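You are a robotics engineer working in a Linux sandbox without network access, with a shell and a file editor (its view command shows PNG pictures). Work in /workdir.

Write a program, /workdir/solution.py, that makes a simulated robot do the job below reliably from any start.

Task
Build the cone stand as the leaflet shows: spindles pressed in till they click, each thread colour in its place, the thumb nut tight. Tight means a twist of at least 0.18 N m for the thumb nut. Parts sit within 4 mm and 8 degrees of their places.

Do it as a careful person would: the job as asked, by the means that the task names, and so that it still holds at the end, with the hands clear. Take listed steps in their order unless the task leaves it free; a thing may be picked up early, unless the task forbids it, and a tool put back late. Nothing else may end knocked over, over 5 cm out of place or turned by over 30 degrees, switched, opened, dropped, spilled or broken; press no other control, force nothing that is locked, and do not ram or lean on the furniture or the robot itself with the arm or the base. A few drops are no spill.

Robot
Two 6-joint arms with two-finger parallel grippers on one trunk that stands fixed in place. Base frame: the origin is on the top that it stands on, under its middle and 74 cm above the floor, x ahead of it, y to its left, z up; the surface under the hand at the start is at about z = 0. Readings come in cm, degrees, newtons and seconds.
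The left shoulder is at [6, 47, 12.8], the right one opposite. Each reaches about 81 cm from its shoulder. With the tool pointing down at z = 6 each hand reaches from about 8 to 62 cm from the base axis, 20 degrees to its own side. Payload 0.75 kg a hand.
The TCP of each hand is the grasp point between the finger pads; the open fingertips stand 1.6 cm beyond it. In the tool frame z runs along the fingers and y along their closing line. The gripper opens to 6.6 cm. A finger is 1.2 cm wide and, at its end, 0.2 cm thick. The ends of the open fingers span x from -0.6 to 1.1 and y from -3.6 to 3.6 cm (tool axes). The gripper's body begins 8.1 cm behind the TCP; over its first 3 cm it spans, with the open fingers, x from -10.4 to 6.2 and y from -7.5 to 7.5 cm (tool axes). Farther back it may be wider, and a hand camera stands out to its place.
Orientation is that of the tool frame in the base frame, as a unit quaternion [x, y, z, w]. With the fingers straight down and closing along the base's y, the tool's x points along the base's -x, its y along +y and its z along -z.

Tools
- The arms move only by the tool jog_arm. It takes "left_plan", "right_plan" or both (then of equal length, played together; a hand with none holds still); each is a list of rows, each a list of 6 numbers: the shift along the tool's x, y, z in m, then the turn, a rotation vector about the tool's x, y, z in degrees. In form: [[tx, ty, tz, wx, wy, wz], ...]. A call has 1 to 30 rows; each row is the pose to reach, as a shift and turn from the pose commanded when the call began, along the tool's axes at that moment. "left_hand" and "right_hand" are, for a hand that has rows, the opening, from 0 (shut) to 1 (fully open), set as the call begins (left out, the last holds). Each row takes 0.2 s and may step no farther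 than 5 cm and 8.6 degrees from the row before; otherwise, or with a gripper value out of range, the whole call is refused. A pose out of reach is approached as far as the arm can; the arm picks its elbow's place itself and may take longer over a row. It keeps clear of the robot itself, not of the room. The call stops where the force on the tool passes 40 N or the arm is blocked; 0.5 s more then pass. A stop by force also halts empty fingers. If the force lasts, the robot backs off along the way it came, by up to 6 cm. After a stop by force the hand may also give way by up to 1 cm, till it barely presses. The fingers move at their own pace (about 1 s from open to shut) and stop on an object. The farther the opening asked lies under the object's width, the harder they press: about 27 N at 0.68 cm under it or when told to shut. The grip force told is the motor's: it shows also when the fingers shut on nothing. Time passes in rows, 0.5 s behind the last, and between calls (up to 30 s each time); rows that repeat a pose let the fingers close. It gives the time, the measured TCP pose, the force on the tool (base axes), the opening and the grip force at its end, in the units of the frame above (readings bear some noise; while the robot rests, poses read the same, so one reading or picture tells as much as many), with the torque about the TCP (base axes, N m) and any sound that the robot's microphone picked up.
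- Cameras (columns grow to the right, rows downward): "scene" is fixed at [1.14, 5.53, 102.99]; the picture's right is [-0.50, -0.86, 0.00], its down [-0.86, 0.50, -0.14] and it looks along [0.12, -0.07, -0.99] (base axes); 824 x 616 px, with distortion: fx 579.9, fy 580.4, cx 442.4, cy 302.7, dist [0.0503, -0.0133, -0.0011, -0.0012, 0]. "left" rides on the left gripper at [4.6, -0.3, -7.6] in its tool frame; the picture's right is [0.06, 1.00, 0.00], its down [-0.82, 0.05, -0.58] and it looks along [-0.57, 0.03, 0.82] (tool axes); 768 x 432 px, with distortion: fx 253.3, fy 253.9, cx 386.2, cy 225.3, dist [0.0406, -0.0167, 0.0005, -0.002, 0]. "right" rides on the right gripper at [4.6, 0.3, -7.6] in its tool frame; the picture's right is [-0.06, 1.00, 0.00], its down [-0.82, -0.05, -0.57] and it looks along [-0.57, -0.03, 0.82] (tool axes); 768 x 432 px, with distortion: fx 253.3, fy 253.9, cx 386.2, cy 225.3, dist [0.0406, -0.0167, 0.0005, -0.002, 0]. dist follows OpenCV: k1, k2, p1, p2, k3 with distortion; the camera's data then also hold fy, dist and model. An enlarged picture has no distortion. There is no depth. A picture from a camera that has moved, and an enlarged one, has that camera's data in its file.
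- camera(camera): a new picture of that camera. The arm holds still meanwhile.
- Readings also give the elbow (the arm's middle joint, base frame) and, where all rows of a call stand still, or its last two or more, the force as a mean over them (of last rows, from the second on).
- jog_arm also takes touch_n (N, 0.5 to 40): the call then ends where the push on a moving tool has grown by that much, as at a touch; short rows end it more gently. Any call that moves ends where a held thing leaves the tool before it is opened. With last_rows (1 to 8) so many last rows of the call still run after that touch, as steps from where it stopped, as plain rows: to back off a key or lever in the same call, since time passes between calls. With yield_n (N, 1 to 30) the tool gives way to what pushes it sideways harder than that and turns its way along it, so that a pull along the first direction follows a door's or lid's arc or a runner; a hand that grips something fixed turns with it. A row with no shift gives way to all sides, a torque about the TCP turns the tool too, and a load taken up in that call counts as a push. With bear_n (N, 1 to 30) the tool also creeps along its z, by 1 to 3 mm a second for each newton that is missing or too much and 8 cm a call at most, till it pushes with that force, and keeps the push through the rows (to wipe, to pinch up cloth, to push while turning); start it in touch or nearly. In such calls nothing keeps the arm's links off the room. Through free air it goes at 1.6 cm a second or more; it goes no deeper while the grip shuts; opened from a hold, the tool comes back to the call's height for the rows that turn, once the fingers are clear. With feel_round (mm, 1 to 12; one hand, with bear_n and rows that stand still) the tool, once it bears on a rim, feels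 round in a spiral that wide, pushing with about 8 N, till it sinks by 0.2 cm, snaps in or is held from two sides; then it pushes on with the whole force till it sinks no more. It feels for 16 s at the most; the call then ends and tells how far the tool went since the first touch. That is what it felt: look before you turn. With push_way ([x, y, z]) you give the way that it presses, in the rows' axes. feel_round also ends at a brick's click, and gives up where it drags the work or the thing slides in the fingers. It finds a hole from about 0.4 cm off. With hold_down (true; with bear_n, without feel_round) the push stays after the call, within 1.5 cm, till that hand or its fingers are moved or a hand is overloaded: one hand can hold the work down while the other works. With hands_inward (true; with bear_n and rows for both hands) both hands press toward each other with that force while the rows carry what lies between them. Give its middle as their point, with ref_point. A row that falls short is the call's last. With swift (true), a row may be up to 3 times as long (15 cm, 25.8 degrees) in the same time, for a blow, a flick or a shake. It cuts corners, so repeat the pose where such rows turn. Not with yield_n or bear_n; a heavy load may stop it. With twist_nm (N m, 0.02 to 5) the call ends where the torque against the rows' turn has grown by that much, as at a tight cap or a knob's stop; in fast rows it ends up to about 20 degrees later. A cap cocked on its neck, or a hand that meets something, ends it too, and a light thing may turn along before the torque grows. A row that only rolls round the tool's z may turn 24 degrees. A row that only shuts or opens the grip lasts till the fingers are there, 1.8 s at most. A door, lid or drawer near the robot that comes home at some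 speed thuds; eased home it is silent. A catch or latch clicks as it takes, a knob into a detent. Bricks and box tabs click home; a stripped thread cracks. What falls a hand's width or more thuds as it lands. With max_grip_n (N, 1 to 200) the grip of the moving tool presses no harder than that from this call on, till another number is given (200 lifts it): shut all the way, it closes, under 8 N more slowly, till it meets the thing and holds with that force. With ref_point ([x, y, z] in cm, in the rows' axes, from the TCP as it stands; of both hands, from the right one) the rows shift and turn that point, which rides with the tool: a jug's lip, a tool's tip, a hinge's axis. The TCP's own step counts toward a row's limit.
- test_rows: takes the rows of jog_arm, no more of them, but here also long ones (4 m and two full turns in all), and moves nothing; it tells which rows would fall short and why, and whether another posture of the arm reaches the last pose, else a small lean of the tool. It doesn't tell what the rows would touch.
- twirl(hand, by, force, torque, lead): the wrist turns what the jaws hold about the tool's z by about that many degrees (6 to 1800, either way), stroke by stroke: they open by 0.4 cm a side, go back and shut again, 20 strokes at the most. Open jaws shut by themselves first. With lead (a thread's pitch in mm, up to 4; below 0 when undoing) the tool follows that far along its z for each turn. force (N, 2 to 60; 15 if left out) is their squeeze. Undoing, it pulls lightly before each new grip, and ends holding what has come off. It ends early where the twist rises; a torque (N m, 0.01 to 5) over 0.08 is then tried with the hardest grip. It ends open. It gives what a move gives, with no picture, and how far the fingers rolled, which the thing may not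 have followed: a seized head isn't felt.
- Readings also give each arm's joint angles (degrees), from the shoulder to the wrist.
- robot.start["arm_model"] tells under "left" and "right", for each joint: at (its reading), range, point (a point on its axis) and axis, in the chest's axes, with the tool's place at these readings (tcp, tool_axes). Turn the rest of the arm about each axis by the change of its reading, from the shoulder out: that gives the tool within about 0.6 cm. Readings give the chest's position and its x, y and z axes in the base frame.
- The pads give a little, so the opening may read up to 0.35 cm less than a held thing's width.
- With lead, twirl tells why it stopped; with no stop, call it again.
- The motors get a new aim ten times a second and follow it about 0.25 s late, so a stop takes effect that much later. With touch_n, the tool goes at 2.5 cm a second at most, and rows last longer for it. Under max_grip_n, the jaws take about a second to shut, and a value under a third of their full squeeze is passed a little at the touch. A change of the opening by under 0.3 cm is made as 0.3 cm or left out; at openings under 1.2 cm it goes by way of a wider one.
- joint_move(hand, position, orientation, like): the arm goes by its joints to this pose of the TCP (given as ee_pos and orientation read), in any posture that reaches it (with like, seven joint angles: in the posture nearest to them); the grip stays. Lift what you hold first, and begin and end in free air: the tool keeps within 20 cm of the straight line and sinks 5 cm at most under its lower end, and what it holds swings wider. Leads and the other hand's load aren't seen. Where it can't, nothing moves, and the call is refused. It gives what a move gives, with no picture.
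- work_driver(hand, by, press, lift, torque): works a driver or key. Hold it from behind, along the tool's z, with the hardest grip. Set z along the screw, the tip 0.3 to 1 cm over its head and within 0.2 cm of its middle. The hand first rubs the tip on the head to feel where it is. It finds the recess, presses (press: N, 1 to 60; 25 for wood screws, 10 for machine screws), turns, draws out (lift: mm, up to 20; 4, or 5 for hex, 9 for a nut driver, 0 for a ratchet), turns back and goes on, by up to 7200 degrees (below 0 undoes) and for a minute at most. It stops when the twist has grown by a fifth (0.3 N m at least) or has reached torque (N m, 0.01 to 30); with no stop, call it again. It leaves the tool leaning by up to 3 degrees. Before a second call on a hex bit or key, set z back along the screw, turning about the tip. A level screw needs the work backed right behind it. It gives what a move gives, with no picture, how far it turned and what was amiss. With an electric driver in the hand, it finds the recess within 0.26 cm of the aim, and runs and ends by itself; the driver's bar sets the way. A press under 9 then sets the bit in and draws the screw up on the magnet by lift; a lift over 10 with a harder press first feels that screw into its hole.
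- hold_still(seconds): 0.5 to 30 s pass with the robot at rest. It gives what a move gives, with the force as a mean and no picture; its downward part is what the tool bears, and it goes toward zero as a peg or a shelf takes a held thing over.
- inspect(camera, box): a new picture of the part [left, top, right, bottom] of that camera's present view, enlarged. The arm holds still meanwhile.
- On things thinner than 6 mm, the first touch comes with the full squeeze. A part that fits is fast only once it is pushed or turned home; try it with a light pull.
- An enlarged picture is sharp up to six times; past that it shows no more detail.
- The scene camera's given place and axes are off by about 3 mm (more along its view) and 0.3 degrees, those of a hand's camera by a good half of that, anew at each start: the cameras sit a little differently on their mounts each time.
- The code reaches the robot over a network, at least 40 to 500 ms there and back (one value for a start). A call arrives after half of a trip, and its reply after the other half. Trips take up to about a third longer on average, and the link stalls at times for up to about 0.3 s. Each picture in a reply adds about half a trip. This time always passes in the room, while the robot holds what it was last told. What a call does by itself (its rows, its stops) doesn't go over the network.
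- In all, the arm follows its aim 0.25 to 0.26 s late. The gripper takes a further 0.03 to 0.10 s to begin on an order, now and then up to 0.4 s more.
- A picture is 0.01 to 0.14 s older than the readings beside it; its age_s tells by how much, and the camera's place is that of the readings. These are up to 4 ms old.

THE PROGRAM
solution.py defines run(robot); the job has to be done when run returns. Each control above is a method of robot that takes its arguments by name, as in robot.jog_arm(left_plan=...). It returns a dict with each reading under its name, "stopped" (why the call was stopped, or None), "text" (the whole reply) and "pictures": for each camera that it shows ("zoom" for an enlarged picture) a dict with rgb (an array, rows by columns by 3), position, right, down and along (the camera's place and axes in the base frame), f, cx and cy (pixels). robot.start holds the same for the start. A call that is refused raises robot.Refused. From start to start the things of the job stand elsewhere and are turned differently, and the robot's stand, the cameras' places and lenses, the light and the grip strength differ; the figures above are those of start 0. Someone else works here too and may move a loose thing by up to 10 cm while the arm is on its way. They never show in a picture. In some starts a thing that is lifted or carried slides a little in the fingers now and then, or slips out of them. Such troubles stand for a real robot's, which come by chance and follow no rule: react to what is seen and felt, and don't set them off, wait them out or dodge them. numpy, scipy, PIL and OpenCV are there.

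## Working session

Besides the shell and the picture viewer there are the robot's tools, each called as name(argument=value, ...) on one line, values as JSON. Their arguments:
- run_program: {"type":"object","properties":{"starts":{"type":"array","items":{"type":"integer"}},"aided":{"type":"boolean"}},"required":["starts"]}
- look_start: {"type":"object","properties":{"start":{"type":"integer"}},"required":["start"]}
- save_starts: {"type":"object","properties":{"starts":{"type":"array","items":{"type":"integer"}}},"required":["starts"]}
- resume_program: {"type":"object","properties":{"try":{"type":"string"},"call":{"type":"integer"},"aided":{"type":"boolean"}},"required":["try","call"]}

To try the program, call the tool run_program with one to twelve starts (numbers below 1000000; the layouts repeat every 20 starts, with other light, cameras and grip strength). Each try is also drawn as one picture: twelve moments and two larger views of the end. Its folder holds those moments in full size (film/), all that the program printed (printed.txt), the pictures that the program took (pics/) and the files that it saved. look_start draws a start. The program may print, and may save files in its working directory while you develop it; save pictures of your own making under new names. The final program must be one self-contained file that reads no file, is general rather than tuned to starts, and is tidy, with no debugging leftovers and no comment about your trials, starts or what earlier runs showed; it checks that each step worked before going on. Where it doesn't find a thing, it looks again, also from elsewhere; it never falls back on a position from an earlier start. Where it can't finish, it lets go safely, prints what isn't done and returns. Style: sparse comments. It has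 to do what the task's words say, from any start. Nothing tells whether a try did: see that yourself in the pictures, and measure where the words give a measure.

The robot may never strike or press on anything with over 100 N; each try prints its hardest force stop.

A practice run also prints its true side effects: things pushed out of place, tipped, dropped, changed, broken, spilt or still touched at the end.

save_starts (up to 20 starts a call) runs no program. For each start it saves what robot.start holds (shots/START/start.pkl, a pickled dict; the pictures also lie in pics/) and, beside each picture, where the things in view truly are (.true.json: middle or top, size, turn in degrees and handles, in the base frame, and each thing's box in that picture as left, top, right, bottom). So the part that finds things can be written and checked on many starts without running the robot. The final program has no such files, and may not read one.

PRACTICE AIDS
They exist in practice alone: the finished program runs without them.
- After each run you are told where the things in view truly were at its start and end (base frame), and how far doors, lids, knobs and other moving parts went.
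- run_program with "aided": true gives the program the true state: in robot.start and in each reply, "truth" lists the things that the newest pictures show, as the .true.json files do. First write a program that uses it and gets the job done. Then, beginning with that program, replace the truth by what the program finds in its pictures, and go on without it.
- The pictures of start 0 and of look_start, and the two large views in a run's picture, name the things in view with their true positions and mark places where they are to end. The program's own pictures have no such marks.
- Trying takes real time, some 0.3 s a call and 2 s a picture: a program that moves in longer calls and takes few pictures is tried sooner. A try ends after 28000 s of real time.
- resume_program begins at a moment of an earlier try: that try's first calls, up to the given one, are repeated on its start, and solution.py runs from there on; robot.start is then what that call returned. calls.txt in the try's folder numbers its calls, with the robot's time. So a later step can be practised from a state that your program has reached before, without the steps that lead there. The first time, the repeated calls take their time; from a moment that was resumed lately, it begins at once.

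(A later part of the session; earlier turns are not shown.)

View /workdir/view/a.png

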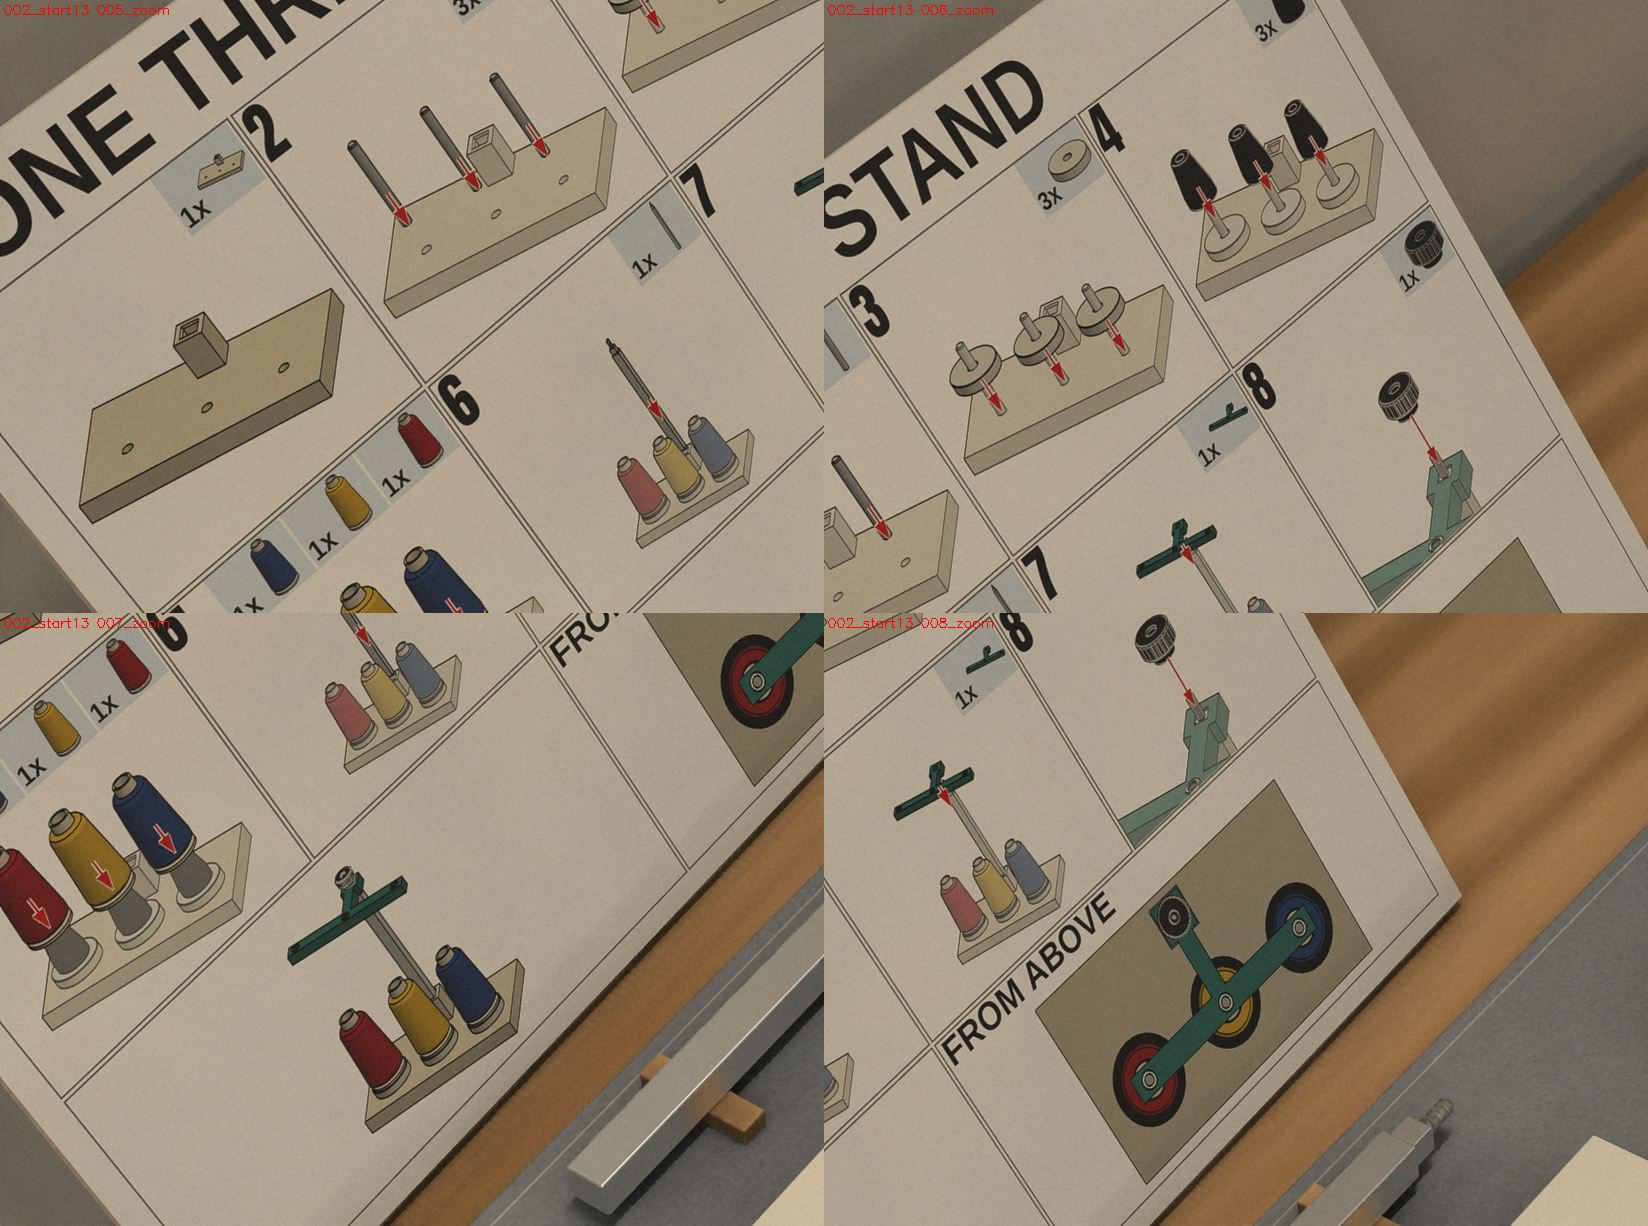

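View /workdir/view/b.png

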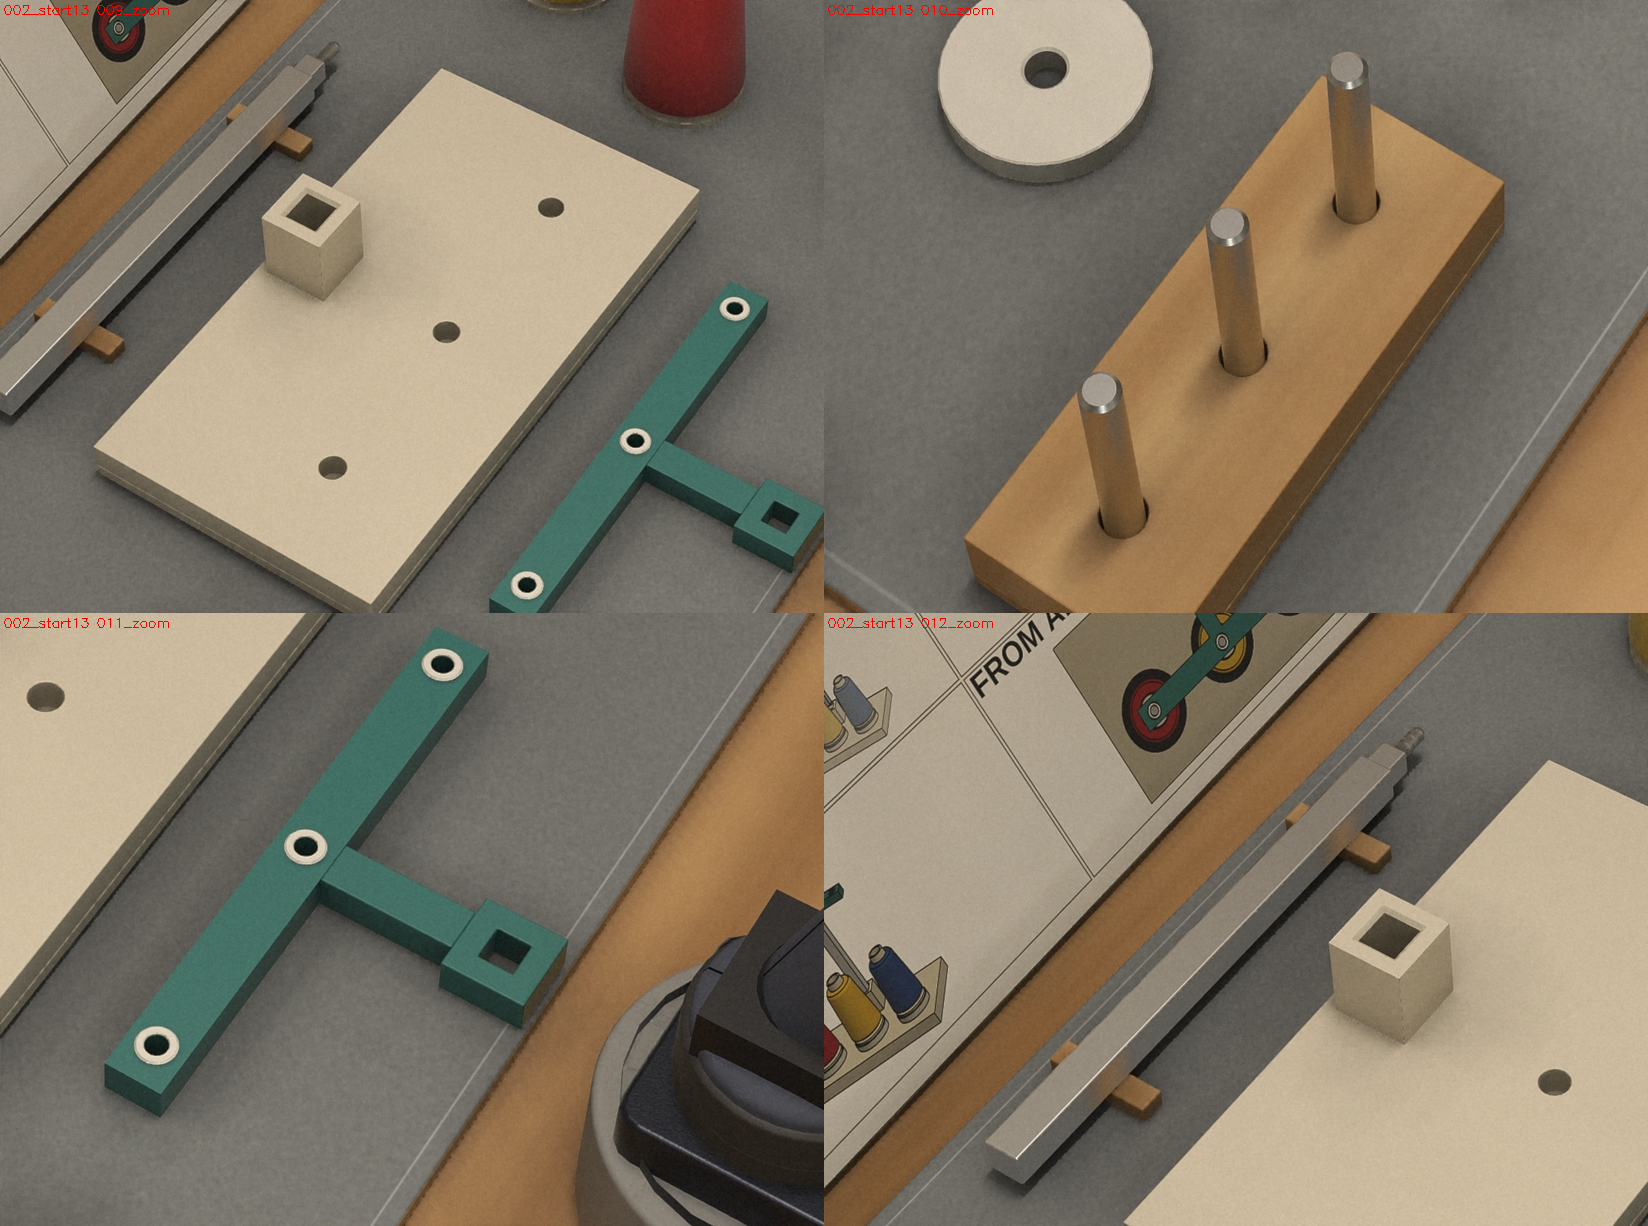

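View /workdir/view/c.png

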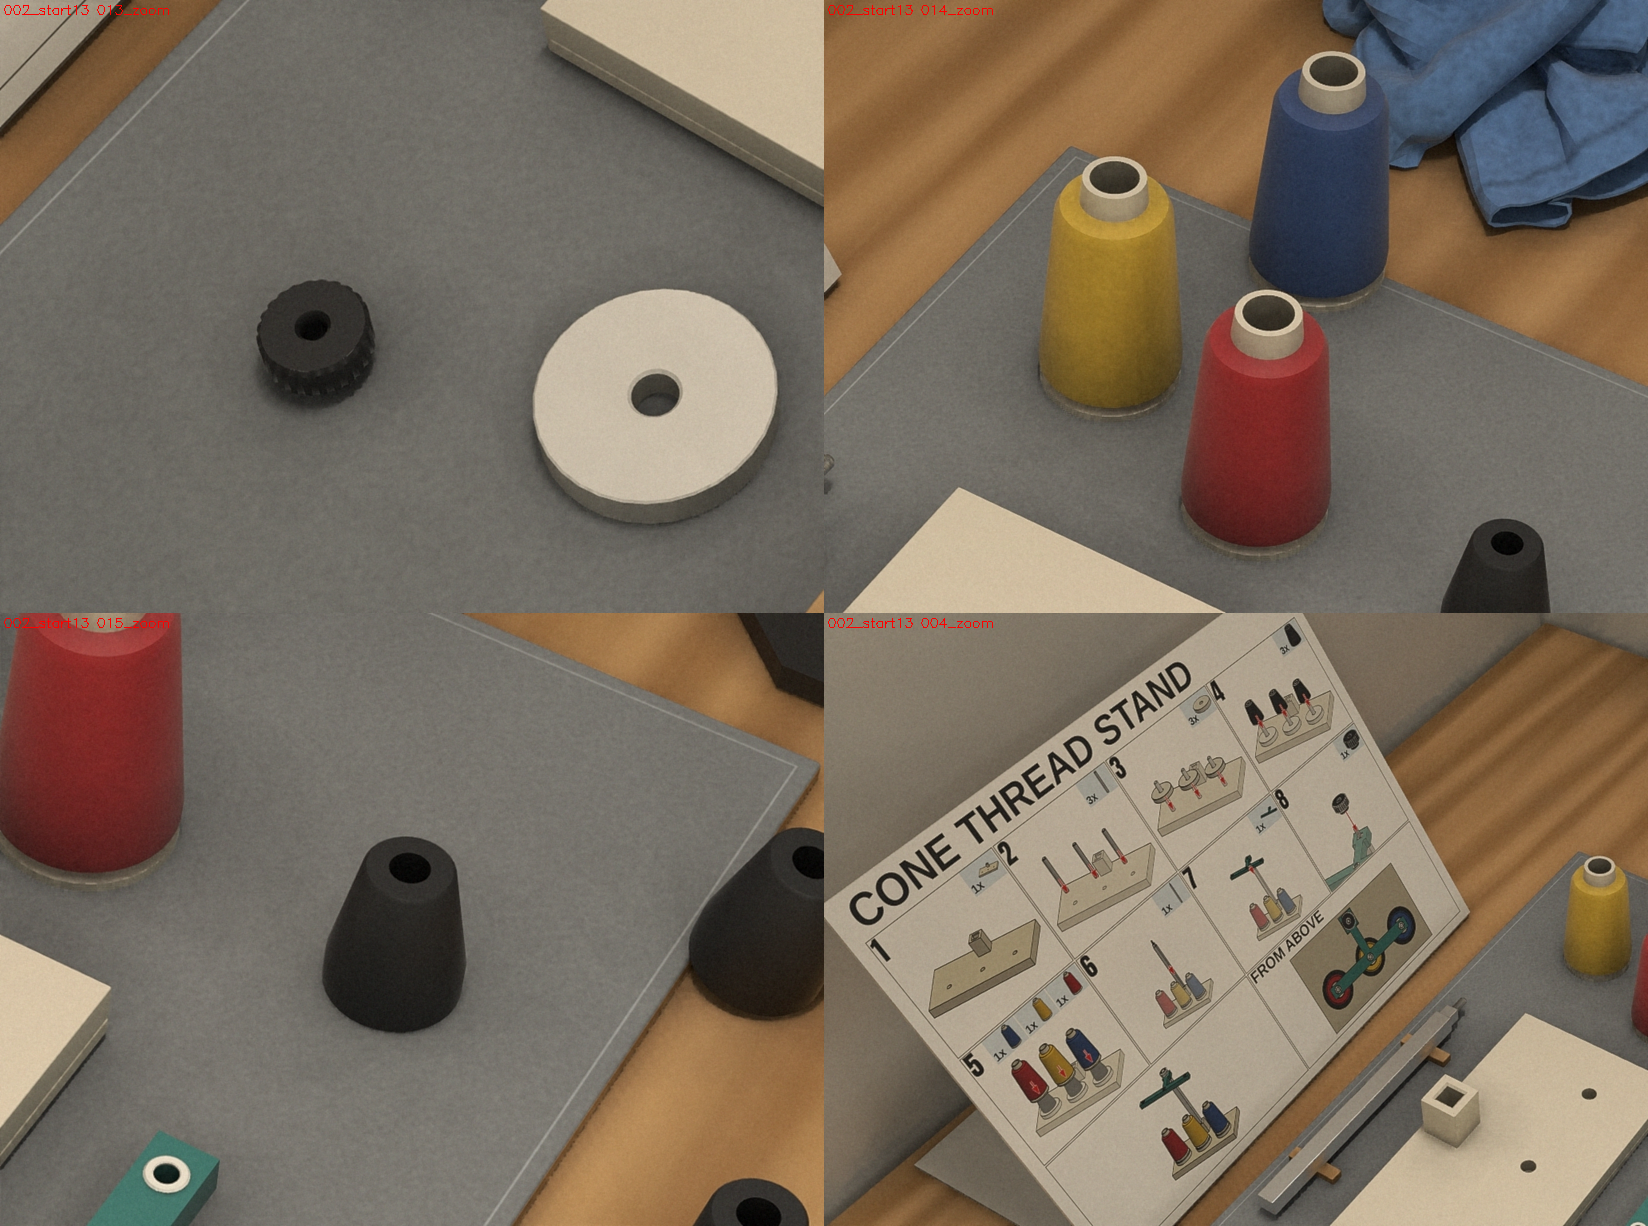

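```bash
cd /workdir; cat > dev.py <<'EOF'
import json,cv2,numpy as np,pickle,glob
np.set_printoptions(precision=2,suppress=True,linewidth=160)
def load(path):
    path=path.replace('.png','')
    p=json.load(open(path+'.json'))
    for k in('position','right','down','along','dist'):
        if k in p: p[k]=np.array(p[k],float)
    p['rgb']=cv2.imread(path+'.png')[:,:,::-1].copy()
    return p
def bp(p,u,v,z):
    d=p['along']+p['right']*(u-p['cx'])/p['f']+p['down']*(v-p['cy'])/p.get('fy',p['f'])
    return p['position']+d*(z-p['position'][2])/d[2]
def hgt(p,xy,u,v):
    d=p['along']+p['right']*(u-p['cx'])/p['f']+p['down']*(v-p['cy'])/p.get('fy',p['f'])
    s=(np.array(xy[:2])-p['position'][:2])@d[:2]/(d[:2]@d[:2])
    return p['position'][2]+s*d[2]
EOF
python3 -c "
from dev import *
P='runs/002_start13/pics/'
p=load(P+'009_zoom')
st=[bp(p,*q,6.0) for q in [(303,173),(361,204),(320,246),(262,215)]]
print(np.array(st)); zt=hgt(p,st[2],322,299); print('plate top',zt)
for q in [(441,68),(699,189),(94,446),(375,608),(551,207),(446,331),(332,467),(538,207),(564,207)]: print(q,bp(p,*q,zt))
print('foot',hgt(p,bp(p,94,446,zt),98,474))
for q in [(734,308),(635,441),(527,585),(780,516)]: print(q,bp(p,*q,1.8))
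p=load(P+'011_zoom')
print('bar')
for q in [(437,14),(489,39),(105,453),(158,482),(442,51),(306,233),(156,432),(349,236),(321,265),(474,297),(449,331),(487,285),(567,327),(523,391),(441,347),(497,316),(531,333),(513,359),(479,341)]: print(q,bp(p,*q,1.7))
p=load(P+'010_zoom')
print('spindle')
for q in [(1347-824,67),(1227-824,223),(1100-824,389)]: print(bp(p,*q,9.6))
print(hgt(p,bp(p,1227-824,223,9.6),1243-824,354))
zb=hgt(p,bp(p,1227-824,223,9.6),1243-824,354)
for q in [(1323-824,75),(1503-824,182),(965-824,538),(1219-824,354),(1268-824,354)]: print(bp(p,*q,zb))
"

```

```text
[[32.22 -3.29  6.  ]
 [29.32 -3.22  6.  ]
 [29.41 -0.57  6.  ]
 [32.27 -0.6   6.  ]]
plate top 2.6821104117756107
(441, 68) [ 32.68 -13.75   2.68]
(699, 189) [ 19.78 -13.88   2.68]
(94, 446) [32.56 10.13  2.68]
(375, 608) [19.4  10.12  2.68]
(551, 207) [24.4  -9.66  2.68]
(446, 331) [24.4  -1.9   2.68]
(332, 467) [24.36  5.91  2.68]
(538, 207) [24.85 -9.37  2.68]
(564, 207) [23.95 -9.96  2.68]
foot 0.8338992896464816
(734, 308) [15.7  -9.83  1.8 ]
(635, 441) [15.63 -2.01  1.8 ]
(527, 585) [15.59  5.78  1.8 ]
(780, 516) [ 9.23 -2.06  1.8 ]
bar
(437, 14) [ 16.54 -11.03   1.7 ]
(489, 39) [ 14.78 -11.05   1.7 ]
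(105, 453) [16.42  7.04  1.7 ]
(158, 482) [14.74  7.02  1.7 ]
(442, 51) [15.72 -9.9   1.7 ]
(306, 233) [15.66 -2.1   1.7 ]
(156, 432) [15.64  5.73  1.7 ]
(349, 236) [14.59 -2.68  1.7 ]
(321, 265) [14.74 -1.4   1.7 ]
(474, 297) [10.62 -2.81  1.7 ]
(449, 331) [10.64 -1.45  1.7 ]
(487, 285) [10.51 -3.36  1.7 ]
(567, 327) [ 7.97 -3.35  1.7 ]
(523, 391) [ 7.98 -0.85  1.7 ]
(441, 347) [10.56 -0.87  1.7 ]
(497, 316) [ 9.77 -2.61  1.7 ]
(531, 333) [ 8.71 -2.63  1.7 ]
(513, 359) [ 8.71 -1.61  1.7 ]
(479, 341) [ 9.78 -1.61  1.7 ]
spindle
[14.66 15.87  9.6 ]
[14.64 20.68  9.6 ]
[14.6  25.47  9.6 ]
2.966964174237077
[17.43 13.38  2.97]
[11.91 13.38  2.97]
[17.36 27.97  2.97]
[15.13 21.01  2.97]
[14.13 20.36  2.97]
```

```bash
cd /workdir; mkdir -p src; cat > src/kin.py <<'EOF'
import numpy as np, cv2, pickle
from scipy.spatial.transform import Rotation as Rot
np.set_printoptions(precision=2,suppress=True,linewidth=160)

def axes(yaw, tilt):
    a, t = np.radians([yaw, tilt])
    z = np.array([np.cos(a)*np.sin(t), np.sin(a)*np.sin(t), -np.cos(t)])
    y = np.array([-np.sin(a), np.cos(a), 0])
    return np.column_stack([np.cross(y, z), y, z])
def quat(R): return Rot.from_matrix(R).as_quat().tolist()
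def slim(r):
    return {k: v for k, v in r.items() if k not in ('pictures', 'text', 'truth')}
EOF
cat src/kin.py - > solution.py <<'EOF'
import time
def run(robot):
    s = robot.start
    base = [t for t in s['truth'] if t['name'] == 'cone stand base'][0]['centre']
    log = [slim(s)]
    robot.joint_move(hand='left', position=[30, 45, 28], orientation=[0, 1, 0, 0])
    robot.joint_move(hand='right', position=[30, -50, 28], orientation=[0, 1, 0, 0])
    robot.camera(camera='scene')
    for hand, sg in (('left', 1), ('right', -1)):
        for dx, dy, z, yaw, tilt in [(0, 8, 14, -60, 0), (0, 8, 14, 0, 0), (0, 8, 14, 60, 0), (0, 8, 14, -120, 0), (0, 8, 22, -60, 0), (0, 8, 14, -60, 0),
                                     (0, 8, 14, -60, 30), (0, 0, 14, -65, 30), (0, -6, 14, -70, 30), (0, 8, 14, -60, 30), (-5, 12, 20, -70, 45), (-8, 3, 16, -20, 30), (0, 8, 14, -60, -15), (0, 8, 14, -60, 0)]:
            pos = [base[0] + dx, base[1] + sg*dy, z]
            try:
                r = robot.joint_move(hand=hand, position=pos, orientation=quat(axes(sg*yaw, tilt)))
            except robot.Refused as e:
                print('refused', pos, yaw, tilt, e); continue
            c = robot.camera(camera=hand)
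            print(hand, pos, yaw, tilt, r[hand+'_ee_pos'], r[hand+'_joint angles'], r[hand+'_contact_force'])
            log.append((hand, pos, sg*yaw, tilt, slim(r), {k: v for k, v in c['pictures'][hand].items() if k != 'rgb'}))
        for d in ([.001,0,0],[.001,0,0],[.001,0,0],[-.001,0,0],[-.001,0,0],[-.003,0,0],[0,.001,0],[0,.001,0],[0,.001,0],[0,-.001,0],[0,-.001,0],[0,-.003,0],[0,0,.001],[0,0,.001],[0,0,.001],[0,0,-.001],[0,0,-.001],[0,0,-.003],[0,0,-.003]):
            p0 = np.array(r[hand+'_ee_pos'])
            t0 = time.time()
            r = robot.jog_arm(**{hand+'_plan': [d + [0,0,0]]})
            R = Rot.from_quat(r[hand+'_orientation']).as_matrix()
            print(np.array(d)*100, R.T @ (np.array(r[hand+'_ee_pos']) - p0), r['time'], r[hand+'_contact_force'], list(r.get('pictures', {})), round(time.time()-t0,2))
        print(r['text'][:200], r.keys())
        robot.joint_move(hand=hand, position=[30, sg*45, 28], orientation=[0, 1, 0, 0])
    pickle.dump(log, open('log.pkl', 'wb'))
EOF
```

```text
(no output)
```

run_program(starts=[13,0,5], aided=true)

```text
start 13: the program ran to its end; ended at 94 s after 97 calls; force stops 0; side effects: none; picture: runs/003_start13/film.png
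truly, at the start (base frame, cm): cone stand base middle [26.2, -2.2, 3.3], turned -90.0 degrees; foam pad middle [24.1, 30.6, 1.0], turned 7.0 degrees; cone holder middle [1.8, -14.9, 2.3], turned -2.0 degrees; thread cone middle [24.2, -20.7, 5.4], turned -90.0 degrees; foam pad middle [24.2, 16.3, 1.1], turned -90.0 degrees; cone holder middle [14.2, -20.1, 2.9], turned 92.0 degrees; thread cone middle [32.3, -23.8, 5.4], turned -107.0 degrees; foam pad middle [38.1, 30.2, 1.0], turned 100.0 degrees; cone holder middle [5.9, -26.4, 2.6], turned 162.0 degrees; thread cone middle [28.7, -33.2, 5.4], turned -171.0 degrees; square mast middle [37.7, -1.7, 2.0], turned 39.0 degrees; thread guide bar middle [12.2, -2.2, 1.2], turned 90.0 degrees; steel spindle middle [14.7, 25.3, 5.4], turned 90.0 degrees; steel spindle middle [14.7, 20.5, 5.4], turned 90.0 degrees; steel spindle middle [14.7, 15.7, 5.4], turned 90.0 degrees; thumb nut middle [31.7, 19.4, 1.4], turned 24.0 degrees
truly, at the end (base frame, cm): cone stand base middle [26.2, -2.2, 3.3], turned -90.0 degrees; foam pad middle [24.1, 30.6, 1.0], turned 7.0 degrees; cone holder middle [1.8, -14.9, 2.3], turned -2.0 degrees; thread cone middle [24.2, -20.7, 5.4], turned -90.0 degrees; foam pad middle [24.2, 16.3, 1.1], turned -90.0 degrees; cone holder middle [14.2, -20.1, 2.9], turned 92.0 degrees; thread cone middle [32.3, -23.8, 5.4], turned -107.0 degrees; foam pad middle [38.1, 30.2, 1.0], turned 100.0 degrees; cone holder middle [5.9, -26.4, 2.6], turned 162.0 degrees; thread cone middle [28.7, -33.2, 5.4], turned -171.0 degrees; square mast middle [37.7, -1.7, 2.0], turned 39.0 degrees; thread guide bar middle [12.2, -2.2, 1.2], turned 90.0 degrees; steel spindle middle [14.7, 25.3, 5.4], turned 90.0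 degrees; steel spindle middle [14.7, 20.5, 5.4], turned 90.0 degrees; steel spindle middle [14.7, 15.7, 5.4], turned 90.0 degrees; thumb nut middle [31.7, 19.4, 1.4], turned 24.0 degrees
14, 3.19, 12.85] [67.8, 20.0, 0.0, 86.6, 1.4, 45.1, -2.4] [-2.5, -5.6, -0.1]
right [26.2, -10.2, 14] -60 30 [26.0, -10.18, 12.94] [61.8, -1.6, 0.0, 116.1, -1.0, 37.2, 1.9] [1.4, 4.3, -0.1]
right [21.2, -14.2, 20] -70 45 [21.17, -14.14, 19.27] [62.3, -22.7, 0.0, 130.3, 10.8, 29.6, -15.2] [0.9, 4.2, 1.2]
refused [18.2, -5.2, 16] -20 30 it found no way there; nothing moved
right [26.2, -10.2, 14] -60 -15 [26.13, -10.55, 13.23] [60.9, 24.1, 0.0, 76.2, 0.5, 96.0, 0.7] [-3.1, -5.8, -1.7]
right [26.2, -10.2, 14] -60 0 [26.29, -10.28, 12.77] [61.1, 15.1, 0.0, 89.4, 0.0, 77.4, 1.1] [2.5, 5.5, -0.1]
[0.1 0.  0. ] [ 0.04  0.   -0.01] 75.8 [2.5, 5.2, 0.6] [] 1.06
[0.1 0.  0. ] [0.15 0.02 0.08] 76.8 [3.2, 5.4, 0.8] [] 2.23
[0.1 0.  0. ] [ 0.11 -0.02 -0.04] 77.6 [2.9, 5.9, 0.4] [] 1.11
[-0.1  0.   0. ] [ 0.01 -0.01  0.  ] 78.5 [2.7, 4.6, -0.7] [] 1.03
[-0.1  0.   0. ] [0. 0. 0.] 79.4 [0.6, 1.8, -1.6] [] 1.02
[-0.3  0.   0. ] [-0.04  0.01 -0.15] 80.3 [-1.0, -3.1, -0.6] [] 1.01
[0.  0.1 0. ] [-0.04  0.   -0.05] 81.2 [-1.7, -2.6, -0.9] [] 1.09
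[0.  0.1 0. ] [-0.01  0.08 -0.02] 82.1 [-0.5, -2.8, -1.7] [] 2.25
[0.  0.1 0. ] [-0.01  0.06 -0.01] 83.0 [-1.4, -4.4, -0.9] [] 1.21
[ 0.  -0.1  0. ] [-0.01  0.01 -0.02] 83.9 [-2.6, -4.1, -0.5] [] 1.19
[ 0.  -0.1  0. ] [0.05 0.01 0.  ] 84.8 [-2.5, -4.0, -2.0] [] 1.16
[ 0.  -0.3  0. ] [-0.02 -0.18 -0.02] 85.7 [-0.7, -1.9, 0.3] [] 1.19
[0.  0.  0.1] [-0.03 -0.01 -0.01] 86.6 [-1.3, -2.9, -0.8] [] 1.17
[0.  0.  0.1] [-0.07  0.02 -0.02] 87.5 [-0.3, -0.8, 0.0] [] 1.95
[0.  0.  0.1] [-0.05 -0.01  0.01] 88.4 [-0.1, -0.5, 0.1] [] 0.94
[ 0.   0.  -0.1] [-0.01 -0.   -0.  ] 89.3 [-1.3, -0.5, -0.5] [] 0.93
[ 0.   0.  -0.1] [ 0.07 -0.    0.  ] 90.2 [-1.2, -2.7, -1.5] [] 1.09
[ 0.   0.  -0.3] [ 0.09 -0.01 -0.06] 91.1 [-3.2, -3.7, -1.2] [] 1.05
[ 0.   0.  -0.3] [ 0.04 -0.02 -0.09] 92.0 [-2.1, -2.7, -0.8] [] 1.36
time: 92.0
left_ee_pos: [30.0, 44.98, 27.53]
left_orientation: [0.002, 1.0, 0.0, -0.008]
left_contact_force: [1.0, -0.2, 0.0]
left_ft_torque: [-0.02, -0.03, 0.0]
left_finger_gap: 6.6
left_grasp_force: dict_keys(['stopped', 'text', 'time', 'left_ee_pos', 'left_orientation', 'left_contact_force', 'left_ft_torque', 'left_finger_gap', 'left_grasp_force', 'left_joint angles', 'left_elbow', 'right_ee_pos', 'right_orientation', 'right_contact_force', 'right_ft_torque', 'right_finger_gap', 'right_grasp_force', 'right_joint angles', 'right_elbow', "right joints allow a turn about the tool's z of", 'chest position', 'chest axes', 'truth', 'pictures'])

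start 0: the program ran to its end; ended at 90 s after 97 calls; force stops 0; side effects: none; picture: runs/003_start0/film.png
truly, at the start (base frame, cm): cone stand base middle [25.7, -1.6, 3.3], turned -91.0 degrees; foam pad middle [23.4, 30.6, 1.1], turned -54.0 degrees; cone holder middle [9.1, -15.5, 2.9], turned 113.0 degrees; thread cone middle [23.2, -20.0, 5.4], turned -91.0 degrees; foam pad middle [24.1, 17.0, 1.1], turned -91.0 degrees; cone holder middle [11.7, -23.9, 2.9], turned -71.0 degrees; thread cone middle [31.4, -19.6, 5.4], turned -63.0 degrees; foam pad middle [32.9, 29.3, 1.1], turned -104.0 degrees; cone holder middle [18.4, -35.9, 2.3], turned 8.0 degrees; thread cone middle [27.8, -28.0, 5.4], turned 156.0 degrees; square mast middle [37.2, -1.4, 2.0], turned 42.0 degrees; thread guide bar middle [11.7, -1.3, 1.2], turned 89.0 degrees; steel spindle middle [14.8, 26.2, 5.4], turned 89.0 degrees; steel spindle middle [14.7, 21.4, 5.4], turned 89.0 degrees; steel spindle middle [14.6, 16.6, 5.4], turned 89.0 degrees; thumb nut middle [36.9, 18.8, 1.4], turned 127.0 degrees
truly, at the end (base frame, cm): cone stand base middle [25.7, -1.6, 3.3], turned -91.0 degrees; foam pad middle [23.4, 30.6, 1.1], turned -54.0 degrees; cone holder middle [9.1, -15.5, 2.9], turned 113.0 degrees; thread cone middle [23.2, -20.0, 5.4], turned -91.0 degrees; foam pad middle [24.1, 17.0, 1.1], turned -91.0 degrees; cone holder middle [11.7, -23.9, 2.9], turned -71.0 degrees; thread cone middle [31.4, -19.6, 5.4], turned -63.0 degrees; foam pad middle [32.9, 29.3, 1.1], turned -104.0 degrees; cone holder middle [18.4, -35.9, 2.3], turned 8.0 degrees; thread cone middle [27.8, -28.0, 5.4], turned 156.0 degrees; square mast middle [37.2, -1.4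, 2.0], turned 42.0 degrees; thread guide bar middle [11.7, -1.3, 1.2], turned 89.0 degrees; steel spindle middle [14.8, 26.2, 5.4], turned 89.0 degrees; steel spindle middle [14.7, 21.4, 5.4], turned 89.0 degrees; steel spindle middle [14.6, 16.6, 5.4], turned 89.0 degrees; thumb nut middle [36.9, 18.8, 1.4], turned 127.0 degrees
, 3.83, 12.88] [68.6, 20.6, 0.0, 85.5, 1.0, 45.3, -1.7] [-1.6, -4.9, -0.5]
right [25.7, -9.6, 14] -60 30 [25.47, -9.57, 12.9] [63.3, -1.1, 0.0, 115.6, -2.7, 37.2, 4.5] [2.2, 3.1, 1.1]
right [20.7, -13.6, 20] -70 45 [20.83, -13.69, 19.2] [63.6, -22.2, 0.0, 130.0, 9.0, 29.0, -12.2] [0.9, 2.6, 0.7]
refused [17.7, -4.6, 16] -20 30 it found no way there; nothing moved
right [25.7, -9.6, 14] -60 -15 [25.36, -9.76, 13.29] [62.3, 24.7, 0.0, 75.1, 0.5, 96.3, 1.7] [-2.5, -5.3, -2.2]
right [25.7, -9.6, 14] -60 0 [25.61, -9.63, 12.72] [62.2, 15.7, 0.0, 88.6, 0.2, 77.9, 2.0] [2.7, 4.5, -0.3]
[0.1 0.  0. ] [ 0.03 -0.01  0.03] 72.7 [3.2, 5.1, -0.1] [] 1.08
[0.1 0.  0. ] [ 0.13 -0.01 -0.03] 73.5 [2.8, 5.7, -0.4] [] 2.26
[0.1 0.  0. ] [ 0.15 -0.03 -0.03] 74.4 [2.4, 5.6, -0.5] [] 1.14
[-0.1  0.   0. ] [ 0.01 -0.    0.  ] 75.3 [0.5, 0.5, -0.6] [] 0.98
[-0.1  0.   0. ] [ 0.    0.   -0.01] 76.2 [0.4, 1.4, -1.8] [] 0.95
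[-0.3  0.   0. ] [-0.15  0.02 -0.19] 77.0 [-0.8, -3.4, -1.0] [] 1.04
[0.  0.1 0. ] [-0.01 -0.   -0.01] 77.9 [-1.5, -3.1, -0.9] [] 0.97
[0.  0.1 0. ] [-0.06 -0.   -0.09] 78.8 [-1.5, -3.4, -1.4] [] 2.13
[0.  0.1 0. ] [ 0.02  0.03 -0.01] 79.6 [-0.9, -2.8, -1.2] [] 1.3
[ 0.  -0.1  0. ] [-0.01  0.01 -0.02] 80.5 [-1.8, -2.4, -1.4] [] 1.0
[ 0.  -0.1  0. ] [-0.01  0.   -0.  ] 81.4 [-0.6, -1.8, -1.1] [] 0.96
[ 0.  -0.3  0. ] [-0.02 -0.05 -0.01] 82.2 [-0.6, -1.4, -0.3] [] 1.14
[0.  0.  0.1] [-0.03 -0.03 -0.  ] 83.1 [-1.6, -1.5, 0.5] [] 1.0
[0.  0.  0.1] [-0.05  0.02  0.04] 83.9 [-1.2, -0.8, -0.2] [] 1.97
[0.  0.  0.1] [-0.05 -0.01 -0.01] 84.8 [0.1, -0.4, 0.7] [] 1.12
[ 0.   0.  -0.1] [ 0.01 -0.    0.01] 85.7 [0.1, 0.2, 0.1] [] 1.28
[ 0.   0.  -0.1] [ 0.02 -0.    0.  ] 86.5 [-0.2, 0.1, -0.4] [] 1.02
[ 0.   0.  -0.3] [ 0.12 -0.02 -0.07] 87.4 [-2.3, -1.6, -1.1] [] 1.04
[ 0.   0.  -0.3] [ 0.08  0.   -0.13] 88.2 [-1.2, -2.1, -1.7] [] 0.97
time: 88.2
left_ee_pos: [30.02, 44.99, 27.57]
left_orientation: [0.002, 1.0, 0.003, -0.009]
left_contact_force: [0.9, -0.8, -0.2]
left_ft_torque: [-0.01, -0.03, -0.03]
left_finger_gap: 6.6
left_grasp_ dict_keys(['stopped', 'text', 'time', 'left_ee_pos', 'left_orientation', 'left_contact_force', 'left_ft_torque', 'left_finger_gap', 'left_grasp_force', 'left_joint angles', 'left_elbow', 'right_ee_pos', 'right_orientation', 'right_contact_force', 'right_ft_torque', 'right_finger_gap', 'right_grasp_force', 'right_joint angles', 'right_elbow', "right joints allow a turn about the tool's z of", 'chest position', 'chest axes', 'truth', 'pictures'])

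start 5: the program ran to its end; ended at 91 s after 97 calls; force stops 0; side effects: none; picture: runs/003_start5/film.png
truly, at the start (base frame, cm): cone stand base middle [25.6, 0.3, 3.3], turned -90.0 degrees; foam pad middle [23.5, 27.8, 1.1], turned -90.0 degrees; cone holder middle [9.5, -19.3, 2.9], turned -122.0 degrees; thread cone middle [23.7, -18.2, 5.4], turned -90.0 degrees; foam pad middle [22.2, 18.8, 1.1], turned 18.0 degrees; cone holder middle [11.9, -26.8, 2.9], turned 8.0 degrees; thread cone middle [34.6, -18.6, 5.4], turned -117.0 degrees; foam pad middle [32.4, 23.9, 1.1], turned -139.0 degrees; cone holder middle [14.7, -33.7, 2.5], turned 41.0 degrees; thread cone middle [38.4, -30.2, 5.4], turned 51.0 degrees; square mast middle [37.1, 0.8, 2.0], turned 30.0 degrees; thread guide bar middle [11.6, 0.3, 1.2], turned 90.0 degrees; steel spindle middle [14.0, 27.8, 5.4], turned 90.0 degrees; steel spindle middle [14.0, 23.0, 5.4], turned 90.0 degrees; steel spindle middle [14.1, 18.2, 5.4], turned 90.0 degrees; thumb nut middle [35.8, 15.6, 1.4], turned 150.0 degrees
truly, at the end (base frame, cm): cone stand base middle [25.6, 0.3, 3.3], turned -90.0 degrees; foam pad middle [23.5, 27.8, 1.1], turned -90.0 degrees; cone holder middle [9.5, -19.3, 2.9], turned -122.0 degrees; thread cone middle [23.7, -18.2, 5.4], turned -90.0 degrees; foam pad middle [22.2, 18.8, 1.1], turned 18.0 degrees; cone holder middle [11.9, -26.8, 2.9], turned 8.0 degrees; thread cone middle [34.6, -18.6, 5.4], turned -117.0 degrees; foam pad middle [32.4, 23.9, 1.1], turned -139.0 degrees; cone holder middle [14.7, -33.7, 2.5], turned 41.0 degrees; thread cone middle [38.4, -30.2, 5.4], turned 51.0 degrees; square mast middle [37.1, 0.8, 2.0],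 turned 30.0 degrees; thread guide bar middle [11.6, 0.3, 1.2], turned 90.0 degrees; steel spindle middle [14.0, 27.8, 5.4], turned 90.0 degrees; steel spindle middle [14.0, 23.0, 5.4], turned 90.0 degrees; steel spindle middle [14.1, 18.2, 5.4], turned 90.0 degrees; thumb nut middle [35.8, 15.6, 1.4], turned 150.0 degrees
0 [25.66, 5.71, 12.77] [69.5, 24.1, 0.0, 80.3, 0.1, 47.3, 0.2] [-1.7, -5.5, -0.7]
right [25.6, -7.7, 14] -60 30 [25.42, -7.68, 12.9] [64.8, 1.9, 0.0, 111.9, -3.7, 38.0, 6.4] [1.9, 3.9, -0.6]
right [20.6, -11.7, 20] -70 45 [20.74, -11.72, 19.17] [66.0, -18.7, 0.0, 127.1, 5.2, 28.2, -7.1] [1.6, 3.6, 1.0]
refused [17.6, -2.7, 16] -20 30 it found no way there; nothing moved
right [25.6, -7.7, 14] -60 -15 [25.26, -7.97, 13.2] [63.4, 28.0, 0.0, 69.9, 0.9, 98.2, 2.7] [-4.2, -5.7, -1.2]
right [25.6, -7.7, 14] -60 0 [25.74, -7.86, 12.65] [63.2, 18.7, 0.0, 84.2, 0.1, 79.1, 3.1] [2.7, 5.7, 0.3]
[0.1 0.  0. ] [ 0.02  0.01 -0.03] 73.5 [2.0, 4.2, -0.1] [] 1.0
[0.1 0.  0. ] [0.09 0.   0.06] 74.4 [3.4, 6.3, 0.5] [] 2.17
[0.1 0.  0. ] [ 0.02 -0.    0.01] 75.2 [2.5, 5.3, 0.2] [] 0.99
[-0.1  0.   0. ] [ 0.01  0.01 -0.01] 76.1 [2.4, 5.6, 0.8] [] 0.98
[-0.1  0.   0. ] [ 0.01 -0.    0.  ] 77.0 [2.2, 4.7, -0.9] [] 1.05
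[-0.3  0.   0. ] [ 0.02  0.03 -0.13] 77.8 [-0.9, -3.4, -2.5] [] 1.07
[0.  0.1 0. ] [-0.01  0.   -0.02] 78.7 [-0.3, -2.6, -1.7] [] 1.04
[0.  0.1 0. ] [ 0.    0.07 -0.01] 79.5 [-1.3, -2.5, -0.7] [] 2.2
[0.  0.1 0. ] [-0.02  0.11 -0.02] 80.4 [-1.0, -1.2, -1.2] [] 1.06
[ 0.  -0.1  0. ] [-0.01  0.   -0.01] 81.3 [-1.3, -1.7, -1.6] [] 1.14
[ 0.  -0.1  0. ] [-0.02  0.01 -0.02] 82.2 [-1.2, -2.1, -2.0] [] 1.22
[ 0.  -0.3  0. ] [-0.   -0.01 -0.02] 83.0 [-1.6, -2.2, -1.4] [] 1.23
[0.  0.  0.1] [-0.05 -0.02  0.01] 83.9 [-0.1, -0.9, -0.3] [] 1.15
[0.  0.  0.1] [-0.06 -0.   -0.  ] 84.8 [0.1, 0.0, -0.3] [] 1.94
[0.  0.  0.1] [-0.07  0.   -0.02] 85.6 [0.8, 1.4, 0.7] [] 1.04
[ 0.   0.  -0.1] [-0.01 -0.01  0.01] 86.5 [0.2, 2.9, -0.3] [] 1.04
[ 0.   0.  -0.1] [ 0.03 -0.01  0.  ] 87.4 [-0.5, -2.0, -0.7] [] 1.14
[ 0.   0.  -0.3] [ 0.19 -0.04 -0.04] 88.2 [-1.9, -2.5, -1.7] [] 1.09
[ 0.   0.  -0.3] [ 0.02 -0.03 -0.18] 89.1 [-0.7, -2.2, -2.6] [] 1.33
time: 89.1
left_ee_pos: [30.0, 44.99, 27.55]
left_orientation: [0.002, 1.0, 0.0, -0.008]
left_contact_force: [0.5, 0.1, 0.5]
left_ft_torque: [-0.01, -0.01, -0.04]
left_finger_gap: 6.6
left_grasp_force dict_keys(['stopped', 'text', 'time', 'left_ee_pos', 'left_orientation', 'left_contact_force', 'left_ft_torque', 'left_finger_gap', 'left_grasp_force', 'left_joint angles', 'left_elbow', 'right_ee_pos', 'right_orientation', 'right_contact_force', 'right_ft_torque', 'right_finger_gap', 'right_grasp_force', 'right_joint angles', 'right_elbow', "right joints allow a turn about the tool's z of", 'chest position', 'chest axes', 'truth', 'pictures'])
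```

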